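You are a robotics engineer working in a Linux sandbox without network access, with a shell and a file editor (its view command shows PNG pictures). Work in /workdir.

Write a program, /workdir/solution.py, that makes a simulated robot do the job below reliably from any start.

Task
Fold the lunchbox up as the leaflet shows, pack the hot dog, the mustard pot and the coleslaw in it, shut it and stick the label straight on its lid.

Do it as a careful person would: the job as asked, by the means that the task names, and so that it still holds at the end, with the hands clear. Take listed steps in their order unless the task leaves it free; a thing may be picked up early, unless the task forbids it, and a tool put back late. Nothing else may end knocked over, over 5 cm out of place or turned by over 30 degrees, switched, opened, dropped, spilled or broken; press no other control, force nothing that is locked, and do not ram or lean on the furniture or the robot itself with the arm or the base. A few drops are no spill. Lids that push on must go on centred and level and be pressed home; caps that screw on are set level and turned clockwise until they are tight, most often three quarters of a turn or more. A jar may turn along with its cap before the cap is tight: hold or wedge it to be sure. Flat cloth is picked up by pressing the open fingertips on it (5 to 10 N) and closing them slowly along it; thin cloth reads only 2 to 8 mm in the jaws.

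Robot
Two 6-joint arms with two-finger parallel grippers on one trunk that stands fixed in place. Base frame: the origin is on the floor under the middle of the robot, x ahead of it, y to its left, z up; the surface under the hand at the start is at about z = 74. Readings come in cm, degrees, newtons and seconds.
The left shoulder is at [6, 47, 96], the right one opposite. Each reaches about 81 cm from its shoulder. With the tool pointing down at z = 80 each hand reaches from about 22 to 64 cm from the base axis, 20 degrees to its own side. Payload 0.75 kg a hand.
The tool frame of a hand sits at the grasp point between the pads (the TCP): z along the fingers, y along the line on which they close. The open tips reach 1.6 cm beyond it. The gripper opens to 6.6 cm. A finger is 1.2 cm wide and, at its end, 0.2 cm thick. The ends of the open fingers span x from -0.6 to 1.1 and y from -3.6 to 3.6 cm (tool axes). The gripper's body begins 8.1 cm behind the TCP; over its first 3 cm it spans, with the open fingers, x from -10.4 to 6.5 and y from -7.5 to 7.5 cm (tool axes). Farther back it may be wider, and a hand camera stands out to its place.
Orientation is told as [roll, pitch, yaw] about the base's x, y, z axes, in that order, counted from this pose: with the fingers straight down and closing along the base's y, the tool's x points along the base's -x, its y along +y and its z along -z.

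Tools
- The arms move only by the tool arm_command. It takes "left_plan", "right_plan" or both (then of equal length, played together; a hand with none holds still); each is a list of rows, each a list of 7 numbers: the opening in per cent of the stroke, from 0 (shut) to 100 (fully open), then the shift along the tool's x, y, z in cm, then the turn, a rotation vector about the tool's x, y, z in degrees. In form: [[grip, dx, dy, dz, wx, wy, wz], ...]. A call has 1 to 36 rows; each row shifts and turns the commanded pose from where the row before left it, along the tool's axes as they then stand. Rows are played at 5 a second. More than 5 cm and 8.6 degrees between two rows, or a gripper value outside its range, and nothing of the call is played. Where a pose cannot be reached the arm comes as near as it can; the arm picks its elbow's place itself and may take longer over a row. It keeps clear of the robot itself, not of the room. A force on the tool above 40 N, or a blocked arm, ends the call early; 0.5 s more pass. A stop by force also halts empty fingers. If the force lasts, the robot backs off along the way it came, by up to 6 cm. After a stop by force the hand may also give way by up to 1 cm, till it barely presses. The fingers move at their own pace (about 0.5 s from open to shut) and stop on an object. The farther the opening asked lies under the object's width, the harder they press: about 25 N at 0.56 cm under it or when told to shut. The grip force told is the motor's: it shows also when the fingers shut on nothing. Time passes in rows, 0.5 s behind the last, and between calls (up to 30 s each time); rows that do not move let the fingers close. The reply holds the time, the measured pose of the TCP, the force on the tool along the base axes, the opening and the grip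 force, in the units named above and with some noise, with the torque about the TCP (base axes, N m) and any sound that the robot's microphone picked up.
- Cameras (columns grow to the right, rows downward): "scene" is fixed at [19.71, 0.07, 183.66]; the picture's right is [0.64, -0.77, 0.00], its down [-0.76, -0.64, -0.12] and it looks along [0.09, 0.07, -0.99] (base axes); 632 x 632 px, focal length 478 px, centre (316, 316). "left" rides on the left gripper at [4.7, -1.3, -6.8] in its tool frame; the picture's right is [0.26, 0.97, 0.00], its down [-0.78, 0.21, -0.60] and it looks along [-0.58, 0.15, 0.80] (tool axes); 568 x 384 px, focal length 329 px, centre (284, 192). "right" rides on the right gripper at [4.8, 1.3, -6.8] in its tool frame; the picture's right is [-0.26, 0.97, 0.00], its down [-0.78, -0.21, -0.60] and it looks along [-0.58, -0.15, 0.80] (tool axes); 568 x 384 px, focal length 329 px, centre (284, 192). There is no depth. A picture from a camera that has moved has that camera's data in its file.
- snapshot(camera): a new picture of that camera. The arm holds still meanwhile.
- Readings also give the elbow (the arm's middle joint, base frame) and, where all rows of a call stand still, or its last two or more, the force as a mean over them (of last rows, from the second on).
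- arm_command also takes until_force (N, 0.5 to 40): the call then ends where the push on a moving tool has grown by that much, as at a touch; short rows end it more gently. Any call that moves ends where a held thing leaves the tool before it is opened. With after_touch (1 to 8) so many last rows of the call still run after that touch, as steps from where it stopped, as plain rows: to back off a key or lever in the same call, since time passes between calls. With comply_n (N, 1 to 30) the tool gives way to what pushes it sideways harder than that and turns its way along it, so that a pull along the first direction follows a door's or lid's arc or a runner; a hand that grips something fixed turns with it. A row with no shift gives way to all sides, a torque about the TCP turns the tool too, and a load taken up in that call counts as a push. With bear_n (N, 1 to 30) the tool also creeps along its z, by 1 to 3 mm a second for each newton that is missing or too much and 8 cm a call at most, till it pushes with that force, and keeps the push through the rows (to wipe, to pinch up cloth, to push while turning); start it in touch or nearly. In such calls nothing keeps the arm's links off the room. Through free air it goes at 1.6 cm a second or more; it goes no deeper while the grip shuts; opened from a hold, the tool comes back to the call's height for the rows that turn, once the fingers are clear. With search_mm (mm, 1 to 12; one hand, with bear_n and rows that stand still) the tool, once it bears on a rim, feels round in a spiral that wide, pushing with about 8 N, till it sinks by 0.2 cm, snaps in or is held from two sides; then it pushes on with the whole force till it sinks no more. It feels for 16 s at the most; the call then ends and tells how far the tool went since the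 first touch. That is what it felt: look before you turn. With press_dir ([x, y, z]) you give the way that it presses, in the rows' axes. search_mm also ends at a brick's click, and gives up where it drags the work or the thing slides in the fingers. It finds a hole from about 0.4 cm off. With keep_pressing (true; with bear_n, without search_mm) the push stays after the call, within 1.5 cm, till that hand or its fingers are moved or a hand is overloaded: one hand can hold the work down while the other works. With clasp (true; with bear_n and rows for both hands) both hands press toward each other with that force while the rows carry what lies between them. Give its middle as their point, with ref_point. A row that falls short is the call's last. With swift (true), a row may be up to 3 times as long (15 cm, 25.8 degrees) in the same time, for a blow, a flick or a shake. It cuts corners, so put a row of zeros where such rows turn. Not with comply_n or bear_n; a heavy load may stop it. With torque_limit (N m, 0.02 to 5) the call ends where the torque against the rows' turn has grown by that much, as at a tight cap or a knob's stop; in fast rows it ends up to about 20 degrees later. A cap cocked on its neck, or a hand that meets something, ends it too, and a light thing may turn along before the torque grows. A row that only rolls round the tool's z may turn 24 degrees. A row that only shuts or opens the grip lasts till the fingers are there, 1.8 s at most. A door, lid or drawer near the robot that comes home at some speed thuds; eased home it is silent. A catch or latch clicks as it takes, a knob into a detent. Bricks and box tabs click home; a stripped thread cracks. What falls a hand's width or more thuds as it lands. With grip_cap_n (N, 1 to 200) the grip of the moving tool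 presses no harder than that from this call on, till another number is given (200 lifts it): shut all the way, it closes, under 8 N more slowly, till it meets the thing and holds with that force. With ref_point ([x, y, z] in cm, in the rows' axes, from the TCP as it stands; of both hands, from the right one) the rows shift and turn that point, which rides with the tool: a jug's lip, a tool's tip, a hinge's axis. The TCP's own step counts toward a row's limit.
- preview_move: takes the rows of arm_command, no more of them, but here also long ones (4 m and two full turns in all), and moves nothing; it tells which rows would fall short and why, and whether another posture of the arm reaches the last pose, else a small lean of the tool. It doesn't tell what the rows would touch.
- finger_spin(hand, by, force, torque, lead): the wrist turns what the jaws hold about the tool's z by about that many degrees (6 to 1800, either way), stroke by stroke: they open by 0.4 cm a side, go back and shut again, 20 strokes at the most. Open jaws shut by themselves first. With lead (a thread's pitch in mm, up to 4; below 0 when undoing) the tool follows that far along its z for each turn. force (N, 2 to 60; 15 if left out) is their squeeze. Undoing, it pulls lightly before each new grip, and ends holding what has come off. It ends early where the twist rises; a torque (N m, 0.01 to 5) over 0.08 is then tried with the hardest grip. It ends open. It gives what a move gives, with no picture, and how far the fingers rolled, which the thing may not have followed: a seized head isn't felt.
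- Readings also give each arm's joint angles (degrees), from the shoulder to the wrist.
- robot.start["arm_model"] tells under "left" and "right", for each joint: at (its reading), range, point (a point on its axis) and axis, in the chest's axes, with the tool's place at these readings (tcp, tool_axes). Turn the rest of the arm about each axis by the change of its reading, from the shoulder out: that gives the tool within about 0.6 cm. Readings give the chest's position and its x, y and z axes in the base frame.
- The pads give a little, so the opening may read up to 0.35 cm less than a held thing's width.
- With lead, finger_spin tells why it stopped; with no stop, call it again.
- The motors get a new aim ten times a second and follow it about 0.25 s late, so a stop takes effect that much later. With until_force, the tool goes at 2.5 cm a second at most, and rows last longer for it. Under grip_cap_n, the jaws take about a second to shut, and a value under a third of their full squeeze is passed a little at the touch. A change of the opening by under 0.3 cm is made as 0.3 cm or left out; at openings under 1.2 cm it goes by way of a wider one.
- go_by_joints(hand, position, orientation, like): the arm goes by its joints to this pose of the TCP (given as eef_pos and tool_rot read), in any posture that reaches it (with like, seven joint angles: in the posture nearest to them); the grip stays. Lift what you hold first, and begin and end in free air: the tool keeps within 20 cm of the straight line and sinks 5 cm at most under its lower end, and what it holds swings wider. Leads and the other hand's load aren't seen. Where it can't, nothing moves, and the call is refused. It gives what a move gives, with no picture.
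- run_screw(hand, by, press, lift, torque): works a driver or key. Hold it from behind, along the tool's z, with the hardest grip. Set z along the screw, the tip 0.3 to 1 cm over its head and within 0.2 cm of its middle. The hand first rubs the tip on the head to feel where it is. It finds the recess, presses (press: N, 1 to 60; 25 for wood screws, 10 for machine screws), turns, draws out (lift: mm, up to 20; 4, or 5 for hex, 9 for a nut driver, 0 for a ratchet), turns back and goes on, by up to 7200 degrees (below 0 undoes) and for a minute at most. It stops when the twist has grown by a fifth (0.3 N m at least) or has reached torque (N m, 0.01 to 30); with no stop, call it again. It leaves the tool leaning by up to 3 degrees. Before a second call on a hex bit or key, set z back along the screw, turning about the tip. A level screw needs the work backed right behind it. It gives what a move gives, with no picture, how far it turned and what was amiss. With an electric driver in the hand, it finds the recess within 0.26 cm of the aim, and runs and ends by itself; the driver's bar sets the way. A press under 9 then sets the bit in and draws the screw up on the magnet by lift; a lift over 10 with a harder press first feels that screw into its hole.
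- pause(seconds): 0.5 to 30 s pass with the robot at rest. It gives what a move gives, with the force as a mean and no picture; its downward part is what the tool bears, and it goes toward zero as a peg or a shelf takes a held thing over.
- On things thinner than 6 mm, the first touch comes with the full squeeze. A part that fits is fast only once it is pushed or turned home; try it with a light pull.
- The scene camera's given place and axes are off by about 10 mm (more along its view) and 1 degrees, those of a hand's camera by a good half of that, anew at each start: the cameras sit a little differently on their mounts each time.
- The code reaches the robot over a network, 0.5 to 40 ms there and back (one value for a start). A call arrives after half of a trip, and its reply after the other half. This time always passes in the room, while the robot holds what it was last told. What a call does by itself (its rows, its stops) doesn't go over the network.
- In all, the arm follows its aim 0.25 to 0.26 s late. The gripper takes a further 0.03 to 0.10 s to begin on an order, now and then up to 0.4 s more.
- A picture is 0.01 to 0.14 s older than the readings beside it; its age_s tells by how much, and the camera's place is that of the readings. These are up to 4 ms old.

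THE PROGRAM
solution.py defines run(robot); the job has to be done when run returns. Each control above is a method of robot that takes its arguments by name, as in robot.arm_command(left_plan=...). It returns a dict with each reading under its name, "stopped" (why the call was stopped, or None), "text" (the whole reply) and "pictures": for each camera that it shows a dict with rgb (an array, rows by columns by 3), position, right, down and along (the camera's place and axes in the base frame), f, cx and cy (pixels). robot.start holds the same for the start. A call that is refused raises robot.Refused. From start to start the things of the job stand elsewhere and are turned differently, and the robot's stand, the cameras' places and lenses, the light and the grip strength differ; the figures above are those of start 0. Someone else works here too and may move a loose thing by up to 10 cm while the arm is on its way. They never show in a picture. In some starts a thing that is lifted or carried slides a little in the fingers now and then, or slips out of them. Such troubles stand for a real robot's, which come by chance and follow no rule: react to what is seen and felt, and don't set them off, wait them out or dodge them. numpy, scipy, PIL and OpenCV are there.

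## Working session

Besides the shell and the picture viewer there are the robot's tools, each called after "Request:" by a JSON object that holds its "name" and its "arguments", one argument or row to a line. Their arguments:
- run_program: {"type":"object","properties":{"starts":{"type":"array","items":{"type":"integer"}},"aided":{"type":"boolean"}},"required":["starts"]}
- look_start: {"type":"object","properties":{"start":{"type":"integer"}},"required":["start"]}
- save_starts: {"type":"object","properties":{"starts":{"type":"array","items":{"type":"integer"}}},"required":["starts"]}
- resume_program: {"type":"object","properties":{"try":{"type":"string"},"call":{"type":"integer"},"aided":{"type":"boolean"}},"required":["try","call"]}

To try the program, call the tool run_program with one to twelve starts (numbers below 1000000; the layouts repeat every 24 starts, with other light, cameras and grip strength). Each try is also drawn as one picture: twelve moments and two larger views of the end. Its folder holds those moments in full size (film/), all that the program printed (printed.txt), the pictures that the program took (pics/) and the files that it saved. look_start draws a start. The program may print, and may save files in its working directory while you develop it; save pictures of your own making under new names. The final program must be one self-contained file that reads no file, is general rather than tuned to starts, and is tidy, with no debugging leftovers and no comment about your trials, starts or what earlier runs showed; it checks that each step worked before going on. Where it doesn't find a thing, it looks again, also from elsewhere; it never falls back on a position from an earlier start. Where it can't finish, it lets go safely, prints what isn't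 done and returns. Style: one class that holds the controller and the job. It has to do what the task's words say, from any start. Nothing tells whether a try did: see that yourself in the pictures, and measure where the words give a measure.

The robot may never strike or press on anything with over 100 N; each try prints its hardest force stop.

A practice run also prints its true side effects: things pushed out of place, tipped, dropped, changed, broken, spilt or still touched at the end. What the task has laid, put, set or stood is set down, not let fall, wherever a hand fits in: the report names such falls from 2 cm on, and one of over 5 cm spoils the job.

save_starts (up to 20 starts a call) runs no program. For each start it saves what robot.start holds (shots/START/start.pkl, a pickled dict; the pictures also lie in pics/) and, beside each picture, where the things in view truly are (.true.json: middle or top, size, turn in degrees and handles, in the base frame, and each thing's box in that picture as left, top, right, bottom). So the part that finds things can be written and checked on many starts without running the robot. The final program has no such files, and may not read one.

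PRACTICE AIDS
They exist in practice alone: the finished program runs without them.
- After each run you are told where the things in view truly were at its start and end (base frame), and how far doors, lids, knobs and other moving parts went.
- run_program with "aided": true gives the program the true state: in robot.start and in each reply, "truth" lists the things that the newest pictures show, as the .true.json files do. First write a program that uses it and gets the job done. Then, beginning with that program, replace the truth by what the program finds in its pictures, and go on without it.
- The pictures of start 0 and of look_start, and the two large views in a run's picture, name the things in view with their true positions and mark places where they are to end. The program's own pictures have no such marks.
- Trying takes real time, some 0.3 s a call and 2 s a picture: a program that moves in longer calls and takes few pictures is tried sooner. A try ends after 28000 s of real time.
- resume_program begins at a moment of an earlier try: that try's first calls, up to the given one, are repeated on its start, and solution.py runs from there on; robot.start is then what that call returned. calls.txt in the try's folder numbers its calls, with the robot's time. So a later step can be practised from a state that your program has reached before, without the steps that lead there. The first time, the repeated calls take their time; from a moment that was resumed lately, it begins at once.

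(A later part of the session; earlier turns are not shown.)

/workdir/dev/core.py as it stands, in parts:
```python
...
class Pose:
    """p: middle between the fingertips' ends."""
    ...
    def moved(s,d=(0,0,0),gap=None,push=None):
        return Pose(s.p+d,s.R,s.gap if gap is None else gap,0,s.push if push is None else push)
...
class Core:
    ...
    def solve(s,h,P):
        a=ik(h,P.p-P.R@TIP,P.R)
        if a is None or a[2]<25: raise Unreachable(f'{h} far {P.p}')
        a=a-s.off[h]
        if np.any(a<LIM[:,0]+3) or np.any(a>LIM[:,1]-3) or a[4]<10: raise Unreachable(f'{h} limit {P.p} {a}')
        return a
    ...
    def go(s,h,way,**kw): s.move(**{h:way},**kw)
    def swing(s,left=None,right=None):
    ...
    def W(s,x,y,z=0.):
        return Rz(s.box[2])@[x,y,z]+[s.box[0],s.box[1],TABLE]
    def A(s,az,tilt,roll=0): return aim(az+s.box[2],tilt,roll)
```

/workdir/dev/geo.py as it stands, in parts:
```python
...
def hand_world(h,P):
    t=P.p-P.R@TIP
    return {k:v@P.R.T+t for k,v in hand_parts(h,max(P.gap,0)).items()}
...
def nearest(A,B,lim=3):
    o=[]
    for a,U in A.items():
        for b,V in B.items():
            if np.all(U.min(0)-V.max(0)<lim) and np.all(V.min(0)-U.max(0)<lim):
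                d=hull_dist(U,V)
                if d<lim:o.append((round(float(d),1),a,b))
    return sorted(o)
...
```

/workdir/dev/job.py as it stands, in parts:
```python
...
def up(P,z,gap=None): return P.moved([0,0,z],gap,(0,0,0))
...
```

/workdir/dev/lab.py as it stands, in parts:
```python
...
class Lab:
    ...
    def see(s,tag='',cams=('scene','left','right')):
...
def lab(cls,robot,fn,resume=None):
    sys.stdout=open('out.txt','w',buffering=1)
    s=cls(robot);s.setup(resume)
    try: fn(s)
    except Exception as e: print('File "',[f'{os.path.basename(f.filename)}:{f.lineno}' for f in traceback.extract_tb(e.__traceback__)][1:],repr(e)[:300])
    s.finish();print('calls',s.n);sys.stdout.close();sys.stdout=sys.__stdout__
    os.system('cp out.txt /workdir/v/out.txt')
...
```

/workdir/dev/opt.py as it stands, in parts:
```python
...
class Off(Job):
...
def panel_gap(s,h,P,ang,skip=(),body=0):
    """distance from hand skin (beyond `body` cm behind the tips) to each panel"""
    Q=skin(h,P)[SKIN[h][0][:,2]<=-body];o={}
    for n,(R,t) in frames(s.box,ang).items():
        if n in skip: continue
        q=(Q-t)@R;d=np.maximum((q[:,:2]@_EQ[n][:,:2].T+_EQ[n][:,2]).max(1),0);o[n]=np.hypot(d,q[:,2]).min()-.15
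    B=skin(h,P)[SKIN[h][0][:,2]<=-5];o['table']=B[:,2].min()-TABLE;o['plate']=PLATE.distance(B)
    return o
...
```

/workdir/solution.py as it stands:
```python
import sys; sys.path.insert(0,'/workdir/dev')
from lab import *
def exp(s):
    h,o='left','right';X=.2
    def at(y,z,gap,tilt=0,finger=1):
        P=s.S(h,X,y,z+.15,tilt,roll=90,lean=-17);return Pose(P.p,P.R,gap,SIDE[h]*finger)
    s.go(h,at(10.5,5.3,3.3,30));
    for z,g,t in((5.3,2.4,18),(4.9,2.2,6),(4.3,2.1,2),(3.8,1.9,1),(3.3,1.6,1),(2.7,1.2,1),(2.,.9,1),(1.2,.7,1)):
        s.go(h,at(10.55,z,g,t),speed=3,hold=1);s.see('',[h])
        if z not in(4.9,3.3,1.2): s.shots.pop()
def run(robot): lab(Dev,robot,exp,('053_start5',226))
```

```bash
cd /workdir; cat dev/kin.py dev/cal.py dev/vis.py dev/util.py dev/dry.py dev/opt.py
```

```text
import numpy as np
from scipy.spatial.transform import Rotation as Rot
SH={'left':np.array([6.,47,96]),'right':np.array([6.,-47,96])}
L1,L2,L3,OFF=30.59,30.0,19.97,11.24
LIM=np.array([[-175,175],[-104,70],[2,178],[-175,175],[-105,126],[-175,175]],float)
R0=np.diag([-1.,1,-1])
def rpy(r,p,y): return Rot.from_euler('xyz',[r,p,y],degrees=True).as_matrix()@R0
def torpy(R): return Rot.from_matrix(R@R0).as_euler('xyz',degrees=True)
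def Rx(a):
    c,s=np.cos(np.radians(a)),np.sin(np.radians(a));return np.array([[1,0,0],[0,c,-s],[0,s,c]])
def Ry(a):
    c,s=np.cos(np.radians(a)),np.sin(np.radians(a));return np.array([[c,0,s],[0,1,0],[-s,0,c]])
def Rz(a):
    c,s=np.cos(np.radians(a)),np.sin(np.radians(a));return np.array([[c,-s,0],[s,c,0],[0,0,1]])
def aim(az,tilt,roll=0):
    """tool points to azimuth az, tilt from straight down; roll about tool z"""
    return Rz(az)@Ry(180-tilt)@Rz(roll)
def fk(h,a,pts=False):
    A=Rz(a[0]); e=SH[h]+A@Ry(a[1]+OFF)[:,2]*L1
    B=A@Ry(a[1]+a[2]); w=e+B[:,2]*L2
    R=B@Rz(a[3])@Ry(a[4])@Rz(a[5]); p=w+R[:,2]*L3
    return (p,R,e,w) if pts else (p,R)
def ik(h,p,R,flip=False):
    w=np.asarray(p)-R[:,2]*L3-SH[h]; a1=np.degrees(np.arctan2(w[1],w[0])); r=np.hypot(w[0],w[1]); d=np.hypot(r,w[2])
    if d>L1+L2: return None
    a2=np.degrees(np.arctan2(r,w[2])-np.arccos((L1**2+d*d-L2**2)/(2*L1*d)))-OFF
    a3=180-np.degrees(np.arccos((L1**2+L2**2-d*d)/(2*L1*L2)))+OFF
    M=(Rz(a1)@Ry(a2+a3)).T@R
    a5=np.degrees(np.arccos(np.clip(M[2,2],-1,1))); a4=np.degrees(np.arctan2(M[1,2],M[0,2])); a6=np.degrees(np.arctan2(M[2,1],-M[2,0]))
    if flip: a4=(a4+360)%360-180;a5=-a5;a6=(a6+360)%360-180
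    return np.array([a1,a2,a3,a4,a5,a6])
def ok(h,p,R,m=3,dmax=59):
    if np.linalg.norm(np.asarray(p)-R[:,2]*L3-SH[h])>dmax: return False
    a=ik(h,p,R); return bool(np.all(a>LIM[:,0]+m) and np.all(a<LIM[:,1]-m))
def qa(h,q):
    q=np.array(q)[[0,1,3,4,5,6]]
    return q*np.array([-1,1,1,-1,1,-1]) if h=='left' else q
def jac(h,a):
    A=Rz(a[0]); e=SH[h]+A@Ry(a[1]+OFF)[:,2]*L1
    B=A@Ry(a[1]+a[2]); w=e+B[:,2]*L2
    Cc=B@Rz(a[3]); D=Cc@Ry(a[4]); p=w+D[:,2]*L3
    ax=[np.array([0,0,1.]),A[:,1],A[:,1],B[:,2],Cc[:,1],D[:,2]]; pt=[SH[h],SH[h],e,w,w,w]
    return np.array([np.r_[np.cross(x,p-o),x] for x,o in zip(ax,pt)]).T
def grav(h,a):
    p,R,e,w=fk(h,a,True);J=jac(h,a);ax=J[3:].T;pt=[SH[h],SH[h],e,w,w,w]
    ms=[(1,0.8,SH[h]*.3+e*.7),(2,.75,e*.4+w*.6),(5,.9,w+R[:,2]*7-R[:,0]*1.2)]
    return np.array([sum(m*.0981*np.cross(c-pt[j],[0,0,-1])@ax[j] for k,m,c in ms if k>=j) for j in range(6)])
from vis import *
CAMPOS={h:np.array([4.75,-1.27*SIDE[h],-6.81]) for h in HANDS}
class Cal(Core):
    def __init__(s,robot):
        super().__init__(robot)
        s.mount={h:np.zeros(7) for h in HANDS};s.scene=None
    def look(s,name):
        v=View(s.call('snapshot',camera=name)['pictures'][name],name)
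        if name in HANDS:
            v.a=s.joints(name);p,R=fk(name,v.a);v.mt=R.T@(v.t0-p);v.mR=R.T@v.R0
        s.place(v);return v
    def camera(s,v,off,mount):
        p,R=fk(v.name,v.a+off);return p+R@(v.mt+mount[:3]),R@rv(mount[3:6])@v.mR,v.f0*(1+mount[6]/100)
    def place(s,v):
        if v.name in HANDS: v.t,v.R,v.f=s.camera(v,s.off[v.name],s.mount[v.name])
        elif s.scene: v.t,v.R=s.scene
    def viewpoint(s,h,target,az,tilt,roll,height,gap=STROKE):
        """mirror-symmetric angles, given for the right hand"""
        sg=-SIDE[h];R=aim(az*sg,tilt,roll*sg);d=R@unit([-.45,.11*SIDE[h],.89]);c=R@(CAMPOS[h]-TIP)
        p=np.asarray(target)-d*(target[2]-TABLE-height-c[2])/d[2]-c
        p[0]=np.clip(p[0],24,52);home=np.array([34,24*SIDE[h],p[2]])
        for t in np.linspace(0,1,21):
            P=Pose(p+(home-p)*t,R,gap)
            try:
                if s.solve(h,P)[2]>40: return P
            except Unreachable: pass
        raise Unreachable('view')
    def park(s,h): return Pose([30,44*SIDE[h],98],aim(-25*SIDE[h],10),STROKE)
    def calibrate(s):
        v=View(s.robot.start['pictures']['scene'],'scene')
        _,s.box=match_blank(card_map(v),(32,8),32,range(-60,61,4))
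        s.sync('left',s.park('left'))
        views=[]
        for h in('right','left'):
            for k,(az,tilt,roll,height) in enumerate([(60,5,0,24),(50,30,-85,17),(100,15,-25,13),(75,-8,20,13),(100,30,95,17),(45,15,60,22)]):
                P=s.viewpoint(h,s.W(9,3*SIDE[h]),az,tilt,roll,height)
                if k==0 and h=='right': s.sync(h,P)
                else: s.swing(**{h:P})
                v=s.look(h);good=trace_blank(v,s.box,10 if k==0 else 6);print(h,k,good,len(v.match[0]),v.apparent)
                if good:
                    views.append(v)
                    if len(views)==1: s.box=v.apparent
            s.swing(**{h:s.park(h)})
        s.fit_arms(views)
        v=s.look('scene')
        if trace_blank(v,s.box,10):
            A=Rz(s.box[2]-v.apparent[2]);t,R=v.traced;s.scene=(A@(t-[*v.apparent[:2],0])+[*s.box[:2],0],A@R)
        return views
    def fit_arms(s,views):
        sig=np.r_[np.tile([.7,.5,.6,2.5,1.5,2.5,.5,.5,.5,.5,.5,.3,.4],2)];X=[blank_points(s.box,v.t)[0][v.match[0]] for v in views];b0=s.box.copy()
        def f(x):
            o=[x[:26]/sig];A=Rz(x[28]);c=np.r_[b0[:2],0]
            for v,P in zip(views,X):
                y=x[:13] if v.name=='left' else x[13:26]
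                o.append(((v.project((P-c)@A.T+c+[x[26],x[27],0],*s.camera(v,y[:6],y[6:]))-v.match[1])*v.match[2]).sum(1)*.4)
            return np.concatenate(o)
        r=least_squares(f,np.zeros(29));x=r.x
        s.box=b0+x[26:];s.off={'left':x[:6],'right':x[13:19]};s.mount={'left':x[6:13],'right':x[19:26]}
        for v in views: s.place(v)
        print('CAL rms',np.std(r.fun[26:])/.4,s.box,x[:13],x[13:26])
import cv2
from geo import *
from scipy.optimize import least_squares
from scipy.ndimage import map_coordinates, minimum_filter1d
OUTLINE=[[(30.9,0),(30.9,6.5),(30.6,7.63),(29.82,8.42),(28.7,8.7),(25.3,8.7)],[(24.5,9.3),(22.7,14.55),(18.6,14.55),(17.4,14.0),(16.27,13.35),(15.07,12.39),(13.96,11.34),(13.4,10.35)],
 [(12.5,10.4),(12.3,13.4),(11.0,15.9),(6.9,15.9)],[(6.15,17.3),(5.85,23.4),(4.6,23.4)],[(2.2,23.4),(-2.2,23.4)],[(-4.6,23.4),(-5.85,23.4),(-6.15,17.3)],
 [(-6.9,15.9),(-11,15.9),(-12.3,13.4),(-12.5,10.2)],[(-12.7,9.9),(-12.7,1.3)]]
def outline_samples():
    P=[];N=[]
    for line in OUTLINE:
        for a,b in zip(np.array(line),np.array(line[1:])):
            t=unit(b-a);k=max(1,int(np.linalg.norm(b-a)/.5))
            for u in (np.arange(k)+.5)/k:
                for sg in(1,-1): P.append((a+(b-a)*u)*[1,sg]);N.append([t[1],-t[0]*sg])
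    return np.array(P),np.array(N)
OP,ON=outline_samples()
def rv(v): return Rot.from_rotvec(v,degrees=True).as_matrix()
class View:
    def __init__(s,pic,name):
        s.name=name;s.rgb=np.asarray(pic['rgb']);s.f=s.f0=pic['f'];s.c=np.array([pic['cx'],pic['cy']])-.5
        s.t=s.t0=np.array(pic['position'],float);s.R=s.R0=Rot.from_matrix(np.stack([pic['right'],pic['down'],pic['along']],1)).as_matrix()
        f=cv2.GaussianBlur(s.rgb.astype(np.float32),(0,0),.7);t=f.sum(2)+10
        s.soft=f;s.warm=(f[...,0]-f[...,2])/t;s.light=t/3
    def project(s,X,t=None,R=None,f=None):
        d=(X-(s.t if t is None else t))@(s.R if R is None else R);return d[...,:2]/np.maximum(d[...,2:],.5)*(f or s.f)+s.c
    def ground(s,u,z):
        u=np.asarray(u,float);d=np.concatenate([(u-s.c)/s.f,np.ones(u.shape[:-1]+(1,))],-1)@s.R.T
        return s.t+d*(z-s.t[2])/d[...,2:]
    def sample(s,img,u,fill=0):
        u=np.clip(u,-9,9999).astype(np.float32);return cv2.remap(img,u[...,0],u[...,1],cv2.INTER_LINEAR,borderValue=fill)
GX,GY=np.arange(-15,95,.5),np.arange(-65,85,.5)
def plan_grid(z): return np.stack([*np.meshgrid(GX,GY,indexing='ij'),np.full((len(GX),len(GY)),z)],-1)
def card_map(v):
    """+1 where the table plane shows card, -1 where bare table, 0 unknown"""
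    G=plan_grid(TABLE+.2);u=v.project(G);w=v.sample(v.warm,u);l=v.sample(v.light,u)
    zone=(G[...,0]>19)&(G[...,0]<62)&(G[...,1]<48)&(G[...,1]>-45)&(l>90)
    if zone.sum()<200: return None
    top=np.percentile(l[zone],97);white=np.median(w[zone&(l>=.93*top)]);v.white=white
    card=(w>white+.065)&(l>.45*top);bare=(w<white+.045)&(l>.65*top)
    return (card.astype(np.float32)-bare)*(G[...,0]<72)*(G[...,0]>8)
_stamps={}
def stamp(yaw):
    if yaw not in _stamps:
        m=np.zeros((145,145),np.uint8)
        for p in PANELS.values(): cv2.fillPoly(m,[np.round((np.array(p[3])@Rz(yaw)[:2,:2].T*2+72)[:,::-1]*8).astype(np.int32)],1,shift=3)
        k=cv2.getStructuringElement(cv2.MORPH_ELLIPSE,(11,11))
        _stamps[yaw]=2.*m-cv2.dilate(m,k)-.7*cv2.erode(m,k)
    return _stamps[yaw].astype(np.float32)
def match_blank(M,near=None,reach=6,yaws=None):
    best=(-1e9,None)
    for yaw in yaws:
        S=cv2.filter2D(M,-1,stamp(yaw),borderType=cv2.BORDER_CONSTANT)
        if near is not None: S[np.hypot(GX[:,None]-near[0],GY[None]-near[1])>reach]=-1e9
        i,j=np.unravel_index(S.argmax(),S.shape)
        if S[i,j]>best[0]: best=(S[i,j],np.array([GX[i],GY[j],yaw],float))
    return best
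def blank_points(pose,t):
    A=Rz(pose[2])[:2,:2];P=OP@A.T+pose[:2];N=ON@A.T
    z=np.where(((t[:2]-P)*N).sum(1)>0,TABLE,TABLE+.3)
    return np.c_[P,z],np.c_[N,z*0]
def blank_edges(v,t,R,pose,rng):
    X,N=blank_points(pose,t);u=v.project(X,t,R);T=v.project(X+.1*np.c_[-N[:,1],N[:,0],N[:,2]],t,R)-u;n=np.c_[T[:,1],-T[:,0]];n/=np.linalg.norm(n,axis=1)[:,None]+1e-9
    n*=np.sign((n*(v.project(X+.1*N,t,R)-u)).sum(1))[:,None]
    ss=np.arange(-rng-5,rng+5.1,.5);q=u[:,None]+n[:,None]*ss[:,None]
    Cc=v.sample(v.warm,q);B=v.sample(v.light,q)
    g=(Cc[:,:-8]-Cc[:,8:])[:,6:-6];g2=(Cc[:,:-4]-Cc[:,4:])[:,8:-8]
    okk=(minimum_filter1d(B,21,axis=1)[:,10:-10]>50)&(B[:,20:]>B[:,:-20]*.85)&(B[:,:-20]>80)
    sc=(g+g2)*okk;k=np.clip(sc.argmax(1),1,sc.shape[1]-2);i=np.arange(len(k))
    good=(g[i,k]>.045)&okk[i,k-1]&okk[i,k+1]&((X-t)@R[:,2]>3)
    a0,a1,a2=sc[i,k-1],sc[i,k],sc[i,k+1];d=ss[10:-10][k]+.5*np.clip(.5*(a0-a2)/np.minimum(a0-2*a1+a2,-1e-6),-1,1)
    return np.where(good)[0],(u+n*d[:,None])[good],n[good]
def trace_blank(v,guess,reach=6,turn=9):
    """Finds the blank's outline in one view; stores matches and the apparent pose."""
    M=card_map(v)
    if M is None: return False
    y0=3*round(guess[2]/3);_,pose=match_blank(M,guess,reach,range(y0-turn,y0+turn+1,3));x=np.zeros(6)
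    px=v.f/np.linalg.norm(v.t-[*pose[:2],TABLE]);mid=np.r_[pose[:2],TABLE]
    cam=lambda x:(mid+rv(x[3:])@(v.t-mid)+x[:3],rv(x[3:])@v.R)
    for rng,fs in((round(1.8*px),.4*px),(round(px),.2*px),(5,1),(3,.5)):
        i,m,n=blank_edges(v,*cam(x),pose,rng)
        if len(i)<30: return False
        X=blank_points(pose,v.t)[0][i]
        r=least_squares(lambda x:np.r_[((v.project(X,*cam(x))-m)*n).sum(1),x[:3]*fs*.2,x[3:]*fs*.15],x,loss='cauchy',f_scale=fs);x=r.x
    k=abs(r.fun[:-6])<1;v.match=(i[k],m[k],n[k]);v.apparent=pose;v.traced=cam(x)
    return k.sum()>=50 and k.mean()>.65
import json,pickle,glob,cv2
import numpy as np
from PIL import Image
np.set_printoptions(precision=2,suppress=True,linewidth=200)
def loadpic(path):
    path=path[:-4] if path.endswith('.png') else path
    d=json.load(open(path+'.json')); d={k:(np.array(v) if isinstance(v,list) else v) for k,v in d.items()}
    d['rgb']=np.array(Image.open(path+'.png').convert('RGB')); return d
def truth(s):
    T={}
    for f in glob.glob(f'/workdir/shots/{s}/pics/*.true.json'):
        for t in json.load(open(f))['things']: T[t['name']]=t
    return T
def start(s): return pickle.load(open(f'/workdir/shots/{s}/start.pkl','rb'))
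def proj(p,X):
    d=np.asarray(X,float)-p['position']; z=d@p['along']
    return np.stack([p['cx']+p['f']*(d@p['right'])/z,p['cy']+p['f']*(d@p['down'])/z],-1)
def save(name,img): Image.fromarray(np.clip(img,0,255).astype(np.uint8)).save('/workdir/v/'+name+'.png')
def grid(imgs,cols):
    h=max(i.shape[0] for i in imgs);w=max(i.shape[1] for i in imgs)
    M=np.zeros((h*((len(imgs)+cols-1)//cols),w*cols,3),np.uint8)
    for k,i in enumerate(imgs): M[(k//cols)*h:(k//cols)*h+i.shape[0],(k%cols)*w:(k%cols)*w+i.shape[1]]=i
    return M
def boxpose(T):
    """x,y,yaw(deg) of the blank from truth"""
    M={'lunchbox':(0,0),'lunchbox back wall':(9.55,0),'lunchbox front wall':(-9.55,0),'lunchbox lid':(18.96,0)}
    for n,s in(('left',1),('right',-1)):
        M[f'lunchbox {n} outer wall']=(0,13.5*s);M[f'lunchbox {n} wall top']=(0,16.98*s);M[f'lunchbox {n} inner wall']=(0,20.42*s)
        M[f'lunchbox {n} back ear']=(9.42,12.86*s);M[f'lunchbox {n} front ear']=(-9.42,12.86*s);M[f'lunchbox {n} lid wing']=(19.07,11.56*s)
    a=np.array([complex(*M[n]) for n in M if n in T]);b=np.array([complex(*T[n]['centre'][:2]) for n in M if n in T])
    r=np.sum((b-b.mean())*np.conj(a-a.mean()));r/=abs(r);c=b.mean()-r*a.mean()
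    return np.array([c.real,c.imag,np.degrees(np.angle(r))])
def rectify(p,pose,xr=(34,-16),yr=(27,-27),res=.05,z=74.25,gridstep=0):
    xs=np.arange(xr[0],xr[1],-res);ys=np.arange(yr[0],yr[1],-res)
    X,Y=np.meshgrid(xs,ys,indexing='ij');c,s=np.cos(np.radians(pose[2])),np.sin(np.radians(pose[2]))
    uv=proj(p,np.stack([pose[0]+c*X-s*Y,pose[1]+s*X+c*Y,X*0+z],-1)).astype(np.float32)-.5
    im=cv2.remap(p['rgb'],uv[...,0],uv[...,1],cv2.INTER_CUBIC)
    if gridstep:
        for x in range(-100,100,gridstep):
            for y in range(-100,100,gridstep): cv2.circle(im,(round((yr[0]-y)/res),round((xr[0]-x)/res)),2 if x%10==0 and y%10==0 else 1,(0,0,255),-1)
    return im
"""kinematic dry run of solution.py: python3 dry.py START"""
import sys,os,importlib.util
sys.path.insert(0,'/workdir/dev')
from lab import *
import lab as L
class Fake:
    class Refused(Exception): pass
    def __init__(s,n):
        s.start=start(n);s.start['truth']=list(truth(n).values());s.job=None;s.t=0
    def rep(s):
        j=s.job;r=dict(s.start);r['text']='';r['clock']=round(s.t,1)
        for h in HANDS:
            a=j.want[h];p,R=fk(h,a);q=a*[-1,1,1,-1,1,-1] if h=='left' else a
            r[h+'_eef_pos']=p;r[h+'_tool_rot']=torpy(R);r[h+'_joint angles']=np.insert(q,2,0);r[h+'_finger_gap']=j.goal[h].gap
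        return r
    def arm_command(s,**kw):
        for h in HANDS:
            for row in kw.get(h+'_plan',[]):
                assert np.linalg.norm(row[1:4])<=5 and np.linalg.norm(row[4:])<=8.6,(h,row)
        s.t+=.5+.2*len(kw.get('left_plan') or kw['right_plan']);return s.rep()
    def go_by_joints(s,**kw): return s.rep()
    def pause(s,**kw): return s.rep()
    def snapshot(s,camera): return {'pictures':{camera:s.start['pictures'][camera]},'truth':s.start['truth'],'text':'','stopped':None}
old=Lab.setup
def setup(s,resume=None): s.robot.job=s;old(s,resume);s.dry=True
Lab.setup=setup

os.makedirs('/tmp/dry',exist_ok=True);os.chdir('/tmp/dry')
sp=importlib.util.spec_from_file_location('sol','/workdir/solution.py');m=importlib.util.module_from_spec(sp);sp.loader.exec_module(m)
f=Fake(int(sys.argv[1]));m.run(f)
o=open('out.txt').read();print('\n'.join(l for l in o.split('\n') if 'CLEAR' in l));print(o[o.index('File "'):] if 'File "' in o else f'dry ok, {f.t:.0f} s, '+o.split('\n')[-2])
from lab import *
class Off(Job):
    def __init__(s,box): s.box=np.array(box,float);s.off={h:np.zeros(6) for h in HANDS}
_EQ={n:ConvexHull(np.array(p[3])).equations for n,p in PANELS.items()}
def panel_gap(s,h,P,ang,skip=(),body=0):
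    """distance from hand skin (beyond `body` cm behind the tips) to each panel"""
    Q=skin(h,P)[SKIN[h][0][:,2]<=-body];o={}
    for n,(R,t) in frames(s.box,ang).items():
        if n in skip: continue
        q=(Q-t)@R;d=np.maximum((q[:,:2]@_EQ[n][:,:2].T+_EQ[n][:,2]).max(1),0);o[n]=np.hypot(d,q[:,2]).min()-.15
    B=skin(h,P)[SKIN[h][0][:,2]<=-5];o['table']=B[:,2].min()-TABLE;o['plate']=PLATE.distance(B)
    return o
def search(s,h,cases,tilts,turns,rolls,body=5,top=6,skip=()):
    out=[]
    for o in itertools.product(tilts,turns,rolls):
        w=(9,'')
        for (x,y,z,gap),ang in cases:
            P=s.S(h,x,y,z,o[0],gap,o[1],o[2])
            try: s.solve(h,P)
            except Unreachable: w=(-1,'reach');break
            w=min(w,min((round(float(v),1),k) for k,v in panel_gap(s,h,P,ang,skip,body).items()))
            if w[0]<.3: break
        out.append((w,o))
    for w,o in sorted(out,reverse=True)[:top]: print(w,o,end='; ')
    print()
```

```bash
cd /workdir; cat v/out.txt; ls runs | tail -8; ls runs/054_start5; cat shots/5/pics/*scene*.true.json | head -c 5000
```

```text
[227] 401.7 L(0.2 9.2 6.2) e(3 2 -1) F(-9 5 3) g3.3
[228] 403.6 L(0.3 9.6 5.6) e(2 2 -2) F(-6 8 3) g2.4
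  SEE[229] : 43.0 5.9 74.2 y-4 t0 F=90.7 lFE=89.6 lBE=90.6 lO=89.7 lT=36.5 lI=90.7 lW=6.2
[230] 405.0 L(0.4 9.5 5.3) e(2 1 1) F(-10 13 5) g2.2
  SEE[231] : 43.0 5.9 74.1 y-4 t0 F=90.7 lFE=90 lBE=92.5 lO=90.4 lT=42.4 lI=96.9 lW=6.2
[232] 406.2 L(0.6 9.5 5.1) e(4 1 6) F(-11 14 10) g2.0
  SEE[233] : 43.1 5.9 74.1 y-5 t0 F=90.7 lFE=90 lBE=92 lO=90.4 lT=42.5 lI=103 lW=6.2
[234] 407.2 L(0.7 9.5 4.8) e(5 -0 8) F(-11 13 13) g2.0
  SEE[235] : 43.1 5.9 74.1 y-5 t0 F=90.7 lFE=90 lBE=91.8 lO=90.4 lT=43.3 lI=106 lW=6.2
[236] 408.9 L(0.8 9.6 4.6) e(6 -0 11) F(0 1 19) g1.8
  SEE[237] : 43.1 5.8 74.1 y-5 t0 F=90.7 lFE=90.2 lBE=91.4 lO=90.4 lT=45.8 lI=110 lW=6.2
[238] 410.6 L(0.9 9.8 4.3) e(7 -1 15) F(-9 8 21) g1.4
  SEE[239] : 43.1 5.8 74.1 y-5 t0 F=90.7 lFE=90 lBE=91 lO=90.4 lT=51.2 lI=113 lW=6.2
[240] 412.3 L(1.0 10.0 3.3) e(8 -0 11) F(2 -0 14) g1.0
  SEE[241] : 43.1 5.8 74.1 y-5 t0 F=90.7 lFE=90 lBE=90 lO=90.4 lT=56.9 lI=121 lW=6.2
[242] 414.0 L(1.0 10.0 2.5) e(8 -1 11) F(3 0 14) g0.9
  SEE[243] : 43.1 5.8 74.1 y-5 t0 F=90.7 lFE=90 lBE=90 lO=90.4 lT=59.8 lI=120 lW=6.2
calls 243
047_start5
048_start5
049_start5
050_start5
051_start5
052_start5
053_start5
054_start5
calls.txt
film
film.png
out.txt
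pics
printed.txt
see.png
solution.py
states.pkl
{"time_s": 0.0, "things": [{"name": "lunchbox", "centre": [28.4, 3.4, 74.1], "size": [20.6, 12.8, 0.3], "yaw": -85.0, "tilt": 0, "foot_top_z": [74.0, 74.3], "box": [250, 304, 370, 396]}, {"name": "hot dog", "centre": [28.0, 33.9, 75.8], "size": [16.6, 5.4, 3.6], "yaw": -180.0, "tilt": 0, "foot_top_z": [74.0, 77.6], "box": [134, 339, 175, 428]}, {"name": "lunchbox inside", "top": [28.8, 3.4, 74.3], "size": [16.2, 10.1], "yaw": -85.0}, {"name": "mustard pot", "centre": [44.0, 47.1, 75.3], "size": [4.4, 4.4, 2.7], "yaw": 131.0, "tilt": 0, "foot_top_z": [74.0, 76.7], "box": [62, 307, 87, 330]}, {"name": "coleslaw", "centre": [42.8, 35.3, 75.7], "size": [5.6, 5.6, 3.4], "yaw": 57.0, "tilt": 0, "foot_top_z": [74.0, 77.4], "box": [119, 296, 149, 325]}, {"name": "label", "centre": [31.0, -33.8, 81.5], "size": [7.6, 11.4, 0.0], "yaw": -111.0, "tilt": 0, "foot_top_z": [81.4, 81.6], "box": [477, 256, 519, 289]}, {"name": "lunchbox right outer wall", "centre": [29.6, -10.1, 74.1], "moves": "turns", "axis": [-1.0, -0.09, 0.0], "pivot": [29.3, -6.9, 74.1], "now": 0.0, "shut_open": [90.0, 0.0], "box": [349, 296, 401, 364]}, {"name": "lunchbox front wall", "centre": [18.9, 2.6, 74.1], "moves": "turns", "axis": [-0.09, 1.0, 0.0], "pivot": [22.0, 2.8, 74.1], "now": 0.0, "shut_open": [90.0, 0.0], "box": [270, 365, 374, 405]}, {"name": "lunchbox back wall", "centre": [37.9, 4.2, 74.1], "moves": "turns", "axis": [0.09, -1.0, 0.0], "pivot": [34.8, 3.9, 74.1], "now": -0.0, "shut_open": [90.0, 0.0], "box": [242, 283, 348, 334]}, {"name": "lunchbox right wall top", "centre": [29.9, -13.5, 74.1], "moves": "turns", "axis": [-1.0, -0.09, 0.0], "pivot": [29.9, -13.2, 74.1], "now": 0.0, "shut_open": [90.0, 0.0], "box": [381, 300, 403, 353]}, {"name": "lunchbox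 right front ear", "centre": [20.1, -10.2, 74.1], "handles": [[20.7, -12.5, 74.1]], "moves": "turns", "axis": [-1.0, -0.09, 0.0], "pivot": [19.7, -7.4, 74.1], "now": -0.0, "shut_open": [90.0, 0.0], "box": [369, 358, 404, 383]}, {"name": "lunchbox right back ear", "centre": [38.9, -8.6, 74.1], "handles": [[38.7, -11.0, 74.1]], "moves": "turns", "axis": [-1.0, -0.09, 0.0], "pivot": [38.9, -5.7, 74.1], "now": 0.0, "shut_open": [90.0, 0.0], "box": [344, 289, 369, 303]}, {"name": "lunchbox left inner wall", "centre": [26.6, 23.7, 74.1], "handles": [[26.4, 26.0, 74.1]], "moves": "turns", "axis": [1.0, 0.09, 0.0], "pivot": [26.9, 20.6, 74.1], "now": 0.0, "shut_open": [90.0, 0.0], "box": [186, 346, 233, 413]}, {"name": "lunchbox right inner wall", "centre": [30.2, -16.9, 74.1], "handles": [[30.4, -19.3, 74.1]], "moves": "turns", "axis": [-1.0, -0.09, 0.0], "pivot": [29.9, -13.9, 74.1], "now": 0.0, "shut_open": [90.0, 0.0], "box": [385, 293, 432, 352]}, {"name": "lunchbox left back ear", "centre": [36.7, 17.0, 74.1], "handles": [[36.1, 19.3, 74.1]], "moves": "turns", "axis": [1.0, 0.09, 0.0], "pivot": [37.1, 14.2, 74.1], "now": 0.0, "shut_open": [90.0, 0.0], "box": [216, 305, 251, 341]}, {"name": "lunchbox left wall top", "centre": [26.9, 20.3, 74.1], "moves": "turns", "axis": [1.0, 0.09, 0.0], "pivot": [27.0, 20.0, 74.1], "now": 0.0, "shut_open": [90.0, 0.0], "box": [216, 345, 236, 405]}]}
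```

View /workdir/start0/pics/000_scene.png

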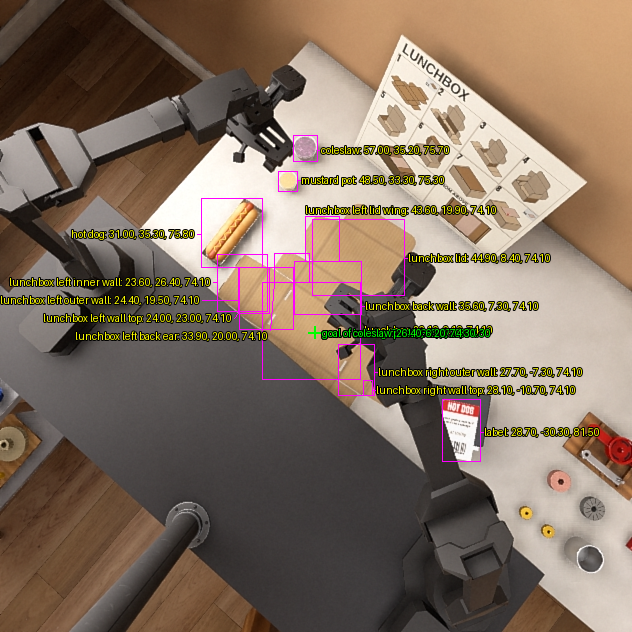

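View /workdir/v/see.png

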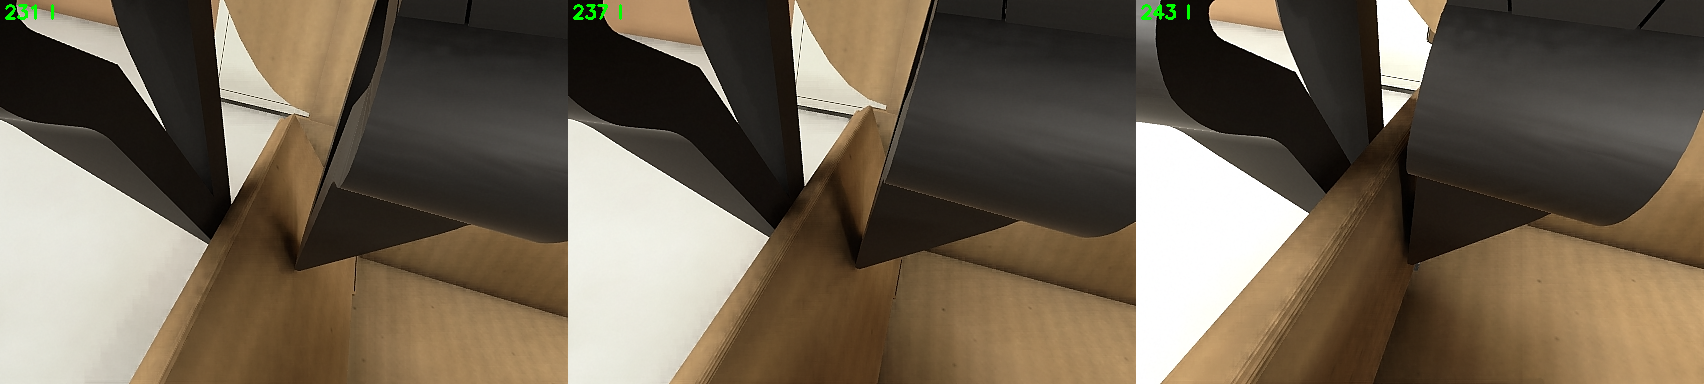

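```bash
cd /workdir; grep SEE runs/044_start5/out.txt; tail -12 runs/044_start5/out.txt; echo; grep SEE runs/053_start5/out.txt; cat runs/053_start5/solution.py; echo; cat runs/048_start5/out.txt; cat runs/054_start5/printed.txt | tail -30
```

```text
  SEE[148] clamp: 42.6 5.8 74.2 y-3 t0 F=91.2 B=77.8 lBE=80.6 lW=6.4
  SEE[161] p1: 42.8 5.8 74.2 y-4 t0 F=91.3 lFE=85 lBE=80.6 lT=3.9 lI=7.5
  SEE[168] 60: 43.0 5.7 74.2 y-5 t0 F=91.2 lFE=85 lBE=80.6 lT=21.6 lI=39.8
  SEE[171] O90: 43.1 5.7 74.1 y-5 t0 F=90.5 lFE=89.5 lBE=89.2 lO=88.8 lT=2.4 lI=2.7 lW=6.3
  SEE[173] T90: 43.1 5.7 74.1 y-5 t0 F=90.8 B=75.9 lFE=89.9 lBE=91.7 lO=90.4 lT=21.8 lI=66.9
  SEE[176] O90: 43.1 5.7 74.1 y-5 t0 F=90.9 lFE=90.1 lBE=91.4 lO=90.4 lT=17 lI=67.7 lW=6.3
  SEE[178] : 43.1 5.7 74.1 y-5 t0 F=90.9 lFE=91.5 lBE=91.8 lO=90.4 lT=20.4 lI=81.2 lW=6.3
  SEE[180] : 43.2 5.6 74.1 y-6 t0 F=90.5 lFE=110 lBE=92.7 lO=91 lT=19.1 lI=83.3 lW=6.3
  SEE[171] O90: 43.1 5.7 74.1 y-5 t0 F=90.5 lFE=89.5 lBE=89.2 lO=88.8 lT=2.4 lI=2.7 lW=6.3
[172] 336.1 L(-0.9 4.0 7.6) e(1 -3 3) F(2 -4 6) g3.8
  SEE[173] T90: 43.1 5.7 74.1 y-5 t0 F=90.8 B=75.9 lFE=89.9 lBE=91.7 lO=90.4 lT=21.8 lI=66.9
[174] 339.5 L(-0.9 9.6 6.9) e(1 -2 2) F(10 -8 -3) g6.6
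[175] 340.6 L(-0.9 8.5 7.0) e(1 1 1) F(-11 12 4) g4.1
  SEE[176] O90: 43.1 5.7 74.1 y-5 t0 F=90.9 lFE=90.1 lBE=91.4 lO=90.4 lT=17 lI=67.7 lW=6.3
[177] 342.0 L(-0.8 8.4 6.4) e(2 1 9) F(-14 15 13) g4.2
  SEE[178] : 43.1 5.7 74.1 y-5 t0 F=90.9 lFE=91.5 lBE=91.8 lO=90.4 lT=20.4 lI=81.2 lW=6.3
[179] 343.5 L(-0.6 8.5 6.3) e(4 -2 22) F(-3 2 36) g3.8
  SEE[180] : 43.2 5.6 74.1 y-6 t0 F=90.5 lFE=110 lBE=92.7 lO=91 lT=19.1 lI=83.3 lW=6.3
File " ['solution.py:6', 'job.py:156'] AssertionError()
calls 180

  SEE[220] : 43.0 5.9 74.2 y-4 t0 F=90.8 lFE=87.8 lBE=80.9 lO=51.8 lT=34.6 lI=74.5 lW=6.2
  SEE[226] : 43.1 5.9 74.2 y-5 t0 F=90.8 lFE=90 lBE=91.7 lO=90.4 lT=34.2 lI=74.5 lW=6.2
import sys; sys.path.insert(0,'/workdir/dev')
from lab import *
def exp(s):
    h,o='left','right';X=.5
    s.truebox('',['scene',h]);s.shots=[]
    def at(y,z,gap,tilt=0,finger=1):
        P=s.S(h,X,y,z+.15,tilt,roll=90,lean=-25);return Pose(P.p,P.R,gap,SIDE[h]*finger)
    out=lambda O,gap,tilt,r=5.2:at(10.32+r*cosd(O)+.25*sind(O),.15+r*sind(O)-.25*cosd(O),gap,tilt)
    s.go(h,s.goal[h].moved([-6,3,0]));s.swing(left=at(16,11,5,35).moved([-6,3,0]))
    s.go(h,[at(16,9,5,38),at(15.5,4.5,5,38),out(46,5,38)],speed=8)
    s.go(h,[out(60,4.5,38),out(75,4,34),out(91,3.3,30)],speed=5);s.see('',[h])
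    for z,g,t in((5.3,2.4,18),(4.9,2.2,6),(4.3,2.1,2),(3.8,1.9,1),(3.3,1.6,1),(2.7,1.2,1),(2.,.9,1),(1.2,.7,1)):
        s.go(h,at(10.55,z,g,t),speed=3,hold=1);s.see('',[h])
        if z not in(4.9,3.3,1.2): s.shots.pop()
def run(robot): lab(Dev,robot,exp,('049_start5',218))

[183] 346.3 L(-0.6 9.0 4.5) e(4 1 6) F(-10 12 9) g3.2
  SEE[184] : 43.1 5.7 74.1 y-5 t0 F=90.9 B=76.4 lBE=90.5 lO=90.1 lT=20.6 lI=113 lW=6.3
19.3
[185] 348.3 L(-0.6 9.2 4.5) e(4 1 7) F(2 -1 7) g2.9
  SEE[186] : 43.1 5.7 74.1 y-5 t0 F=90.9 B=77.2 lBE=90 lO=89.9 lT=21.1 lI=116 lW=6.3
17.5
[187] 350.9 L(-0.5 9.4 4.5) e(5 2 7) F(5 -3 1) g2.5
  SEE[188] : 43.1 5.7 74.1 y-6 t0 F=90.9 B=78.2 lBE=89.5 lO=89.7 lT=24.3 lI=117 lW=6.3
17.8
[189] 352.9 L(-0.5 9.5 4.5) e(5 1 7) F(10 -6 1) g2.3
  SEE[190] : 43.1 5.7 74.1 y-6 t0 F=90.9 B=78.9 lBE=89.5 lO=89.7 lT=27 lI=118 lW=6.3
16.6
[191] 355.4 L(-0.5 9.6 4.4) e(5 1 7) F(5 -4 0) g2.0
  SEE[192] : 43.1 5.7 74.1 y-6 t0 F=90.9 B=79.9 lBE=89.5 lO=89.8 lT=31.2 lI=120 lW=6.3
18.2
[193] 357.9 L(-0.5 9.8 4.5) e(5 2 7) F(11 -7 2) g1.5
  SEE[194] : 43.1 5.7 74.1 y-6 t0 F=90.9 B=80.9 lBE=89.9 lO=90.4 lT=35.1 lI=125 lW=6.3
21.3
[195] 359.9 L(-0.5 9.9 4.5) e(5 0 7) F(10 -8 1) g1.3
  SEE[196] : 43.1 5.7 74.1 y-6 t0 F=90.9 B=81.4 lBE=89.9 lO=90.4 lT=40.9 lI=124 lW=6.3
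16.8
[197] 361.5 L(-0.8 9.8 3.1) e(2 -2 2) F(-3 -0 5) g2.0
[198] 364.0 L(-0.8 10.2 3.0) e(2 2 0) F(2 -0 6) g0.8
  SEE[199] : 43.1 5.8 74.1 y-5 t0 F=90.9 B=82.2 lBE=90 lO=90.5 lT=56.7 lI=122 lW=6.3
[200] 366.0 L(-1.1 10.0 1.3) e(-1 0 -2) F(-4 2 5) g1.6
[201] 368.6 L(-1.0 10.2 1.2) e(0 2 -3) F(-3 4 6) g0.8
  SEE[202] : 43.1 5.8 74.1 y-5 t0 F=90.9 B=82.6 lBE=90 lO=90.4 lT=58.3 lI=121 lW=6.3
[203] 370.0 L(-1.0 10.0 1.1) e(0 0 -1) F(1 -2 6) g1.6
[204] 372.5 L(-0.9 10.2 1.0) e(1 2 -2) F(3 -2 8) g0.8
  SEE[205] : 43.1 5.8 74.1 y-5 t0 F=91 B=82.7 lBE=90 lO=90.4 lT=58.7 lI=121 lW=6.3
[206] 375.1 L(-0.8 10.1 12.1) e(2 1 1) F(-2 2 -7) g3.0
  SEE[208] free: 43.0 5.9 74.2 y-5 t0 F=90.8 lBE=80.9 lO=51.8 lT=31.8 lI=74.5 lW=6.3
calls 208
```

```bash
cd /workdir; cat > /tmp/a.py <<'E'
import sys; sys.path.insert(0,'/workdir/dev')
from opt import *
st=pickle.loads(pickle.load(open('/workdir/runs/048_start5/states.pkl','rb'))[199])
s=Off(st['box']);s.off=st['off'];L=hand_world('left',st['goal']['left']);out=[]
for az,tilt,roll in itertools.product(range(20,100,10),range(45,85,5),(0,30,60,90,-30,-60,-90,150,-150)):
    P=Pose(s.W(-4.3,9.7,6.6),s.A(az,tilt,roll),0)
    try:a=s.solve('right',P);s.solve('right',P.moved([0,0,3]))
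    except Unreachable: continue
    n=nearest(hand_world('right',P),L,3);g=min(panel_gap(s,'right',P,dict(F=90,B=82),body=5).values())
    out.append((min(n[0][0] if n else 3,round(g,1)),az,tilt,roll,a.round()))
for o in sorted(out,key=lambda o:-o[0])[:12]:print(o)
print(s.solve('right',st['goal']['right']))
E
python3 /tmp/a.py
```

```text
(1.4, 40, 65, -30, array([ 72.,  61.,  60., -92.,  33.,  76.]))
(1.4, 40, 70, -30, array([  72.,   62.,   61., -104.,   36.,   88.]))
(1.1, 40, 65, -60, array([ 72.,  61.,  59., -92.,  33.,  46.]))
(np.float64(1.1), 40, 70, -60, array([  72.,   62.,   61., -104.,   36.,   58.]))
(np.float64(1.1), 40, 75, -30, array([  73.,   63.,   62., -114.,   39.,   97.]))
(np.float64(1.1), 40, 75, -60, array([  73.,   64.,   62., -113.,   40.,   66.]))
(np.float64(1.0), 40, 75, 30, array([  72.,   63.,   63., -114.,   39.,  158.]))
(0.9, 40, 70, 90, array([  72.,   61.,   63., -106.,   36., -150.]))
(0.9, 40, 70, -150, array([  72.,   62.,   62., -105.,   36.,  -31.]))
(np.float64(0.8), 50, 70, -30, array([  69.,   59.,   69., -125.,   27.,  103.]))
(0.7, 30, 65, -30, array([ 74.,  67.,  47., -80.,  45.,  68.]))
(0.7, 40, 60, -30, array([ 71.,  61.,  57., -78.,  32.,  62.]))
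[ 51.81  42.93  87.45  24.09  34.58 -56.75]
```

```bash
cd /workdir; cat > solution.py <<'E'
import sys; sys.path.insert(0,'/workdir/dev')
from lab import *
def exp(s):
    h,o='left','right'
    G=s.goal[o];s.go(o,[up(G,.5,3),up(G,.5,3).moved(-G.R[:,2]*9)],speed=8)
    P=Pose(s.W(-4.3,9.75,6.8),s.A(40,65,-30),0)
    s.swing(right=P.moved([0,-10,3]));s.go(o,[P.moved([0,0,1.5])]);s.see('above')
    for N in(12,22,32):
        s.go(o,P.moved(push=(0,0,-N)),speed=2,hold=4);s.see(str(N),[h,o]);s.shots.pop(-2)
    s.go(h,s.goal[h].moved(gap=1.2),hold=3);s.see('',[h,'scene']);s.shots.pop();s.shots.pop()
    s.go(h,s.goal[h].moved(gap=0),hold=3);s.see('',[h,'scene'])
def run(robot): lab(Dev,robot,exp,('048_start5',199))
E
python3 dev/dry.py 5
```

```text
  CLEAR[202] L-R/f+1/f-1=0.6 L-R/f+1/f+1=0.8 L-R/rail/f-1=1.1 L-R/d405/f+1=0.3 L-R/d405/f-1=0.9 L-R/f-1/f-1=0.9 L-R/f-1/f+1=1.0 L-R/d405/rail=1.3
  CLEAR[206] L-R/d405/f+1=0.6 L-R/d405/f-1=1.0 L-R/f+1/f-1=1.0 L-R/f-1/f-1=1.0 L-R/f-1/f+1=1.1 L-R/f+1/f+1=1.2 L-R/d405/rail=1.4
  CLEAR[209] L-R/d405/f+1=1.3 L-R/f+1/f-1=1.3 L-R/f-1/f-1=1.3 L-R/d405/f-1=1.4 L-R/f+1/f+1=1.5 L-R/f-1/f+1=1.5
  CLEAR[212] L-R/d405/f+1=1.3 L-R/f+1/f-1=1.3 L-R/f-1/f-1=1.3 L-R/d405/f-1=1.4 L-R/f+1/f+1=1.5 L-R/f-1/f+1=1.5
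  CLEAR[215] L-R/d405/f+1=1.3 L-R/d405/f-1=1.4 L-R/f+1/f-1=1.4 L-R/f-1/f-1=1.5
  CLEAR[218] L-R/d405/f+1=1.3 L-R/f+1/f-1=1.3 L-R/f-1/f-1=1.3 L-R/d405/f-1=1.4 L-R/f+1/f+1=1.5 L-R/f-1/f+1=1.5
dry ok, 16 s, calls 220
```

```bash
cd /workdir; sed -i 's/P.moved(\[0,-10,3\])/P.moved([-4,-12,3])/' solution.py; python3 dev/dry.py 5 | head -2
```

```text
  CLEAR[202] L-R/d405/f+1=0.3 L-R/d405/f-1=0.9 L-R/f+1/f-1=0.9 L-R/f-1/f-1=0.9 L-R/f+1/f+1=1.0 L-R/f-1/f+1=1.0 L-R/d405/rail=1.3 L-R/rail/f-1=1.4
  CLEAR[206] L-R/d405/f+1=0.6 L-R/d405/f-1=1.0 L-R/f+1/f-1=1.0 L-R/f-1/f-1=1.0 L-R/f-1/f+1=1.1 L-R/f+1/f+1=1.2 L-R/d405/rail=1.4
```

Request:
{"name": "resume_program", "arguments": {
  "try": "048_start5",
  "call": 199,
  "aided": true
}}

```text
start 5: the program ran to its end; ended at 382 s after 21 calls; force stops 0; side effects: lunch box left side is still touched; lunch box left inner is still touched; lunch box front is still touched; picture: runs/055_start5/film.png
truly, at the start (base frame, cm): lunchbox middle [28.4, 3.4, 74.1], turned -85.0 degrees; hot dog middle [28.0, 33.9, 75.8], turned -180.0 degrees; lunchbox inside top [28.8, 3.4, 74.3], turned -85.0 degrees; mustard pot middle [44.0, 47.1, 75.3], turned 131.0 degrees; coleslaw middle [42.8, 35.3, 75.7], turned 57.0 degrees; label middle [31.0, -33.8, 81.5], turned -111.0 degrees; lunchbox right outer wall middle [29.6, -10.1, 74.1], turned to 0.0 degrees (shut 90.0, open 0.0); lunchbox front wall middle [18.9, 2.6, 74.1], turned to 0.0 degrees (shut 90.0, open 0.0); lunchbox back wall middle [37.9, 4.2, 74.1], turned to -0.0 degrees (shut 90.0, open 0.0); lunchbox right wall top middle [29.9, -13.5, 74.1], turned to 0.0 degrees (shut 90.0, open 0.0); lunchbox right front ear middle [20.1, -10.2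, 74.1], turned to -0.0 degrees (shut 90.0, open 0.0); lunchbox right back ear middle [38.9, -8.6, 74.1], turned to 0.0 degrees (shut 90.0, open 0.0); lunchbox left inner wall middle [26.6, 23.7, 74.1], turned to 0.0 degrees (shut 90.0, open 0.0); lunchbox right inner wall middle [30.2, -16.9, 74.1], turned to 0.0 degrees (shut 90.0, open 0.0); lunchbox left back ear middle [36.7, 17.0, 74.1], turned to 0.0 degrees (shut 90.0, open 0.0); lunchbox left wall top middle [26.9, 20.3, 74.1], turned to 0.0 degrees (shut 90.0, open 0.0)
truly, at the end (base frame, cm): lunchbox middle [43.1, 6.0, 74.2], turned -95.0 degrees; hot dog middle [30.2, 44.8, 75.8], turned -180.0 degrees; lunchbox inside top [43.5, 5.9, 74.3], turned -95.0 degrees; mustard pot middle [44.0, 47.1, 75.3], turned 131.0 degrees; coleslaw middle [52.2, 44.5, 75.7], turned 58.0 degrees; label middle [31.0, -33.8, 81.5], turned -111.0 degrees; lunchbox left inner wall middle [44.0, 15.6, 77.7], turned to 121.3 degrees (shut 90.0, open 0.0); lunchbox left outer wall middle [44.1, 16.2, 77.3], turned to 90.4 degrees (shut 90.0, open 0.0); lunchbox left wall top middle [44.1, 15.9, 80.6], turned to 58.2 degrees (shut 90.0, open 0.0); lunchbox front wall middle [36.8, 6.6, 77.3], turned to 91.4 degrees (shut 90.0, open 0.0); lunchbox left lid wing middle [51.8, 16.7, 86.8], turned to 6.2 degrees (shut 90.0, open 0.0); lunchbox back wall middle [49.9, 5.3, 77.3], turned to 82.8 degrees (shut 90.0, open 0.0); lunchbox lid middle [51.0, 5.2, 86.6], turned to 0.8 degrees (shut 90.0, open 0.0); lunchbox tuck flap middle [52.0, 5.1, 95.6], turned to 0.1 degrees (shut 90.0, open 0.0); lunchbox right front ear middle [35.6, -6.2, 77.2], turned to -0.7 degrees (shut 90.0, open 0.0); lunchbox right outer wall middle [41.8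, -7.5, 74.2], turned to 0.0 degrees (shut 90.0, open 0.0)
truly, parts that move: lunchbox right outer wall turns from 90 (shut) to 0 (open) degrees: 0 at the start, 0 to 0.1 on the way, 0 at the end; lunchbox front wall turns from 90 (shut) to 0 (open) degrees: 0 at the start, 0 to 91.4 on the way, 91.4 at the end; lunchbox back wall turns from 90 (shut) to 0 (open) degrees: -0 at the start, -0 to 82.9 on the way, 82.8 at the end; lunchbox right wall top turns from 90 (shut) to 0 (open) degrees: 0 at the start, 0 to 0.8 on the way, 0.8 at the end; lunchbox right front ear turns from 90 (shut) to 0 (open) degrees: -0 at the start, -0.7 to -0 on the way, -0.7 at the end; lunchbox right back ear turns from 90 (shut) to 0 (open) degrees: 0 at the start, 0 to 0 on the way, 0 at the end; lunchbox left inner wall turns from 90 (shut) to 0 (open) degrees: 0 at the start, 0 to 122.4 on the way, 121.3 at the end; lunchbox right inner wall turns from 90 (shut) to 0 (open) degrees: 0 at the start, 0 to 0 on the way, 0 at the end
```

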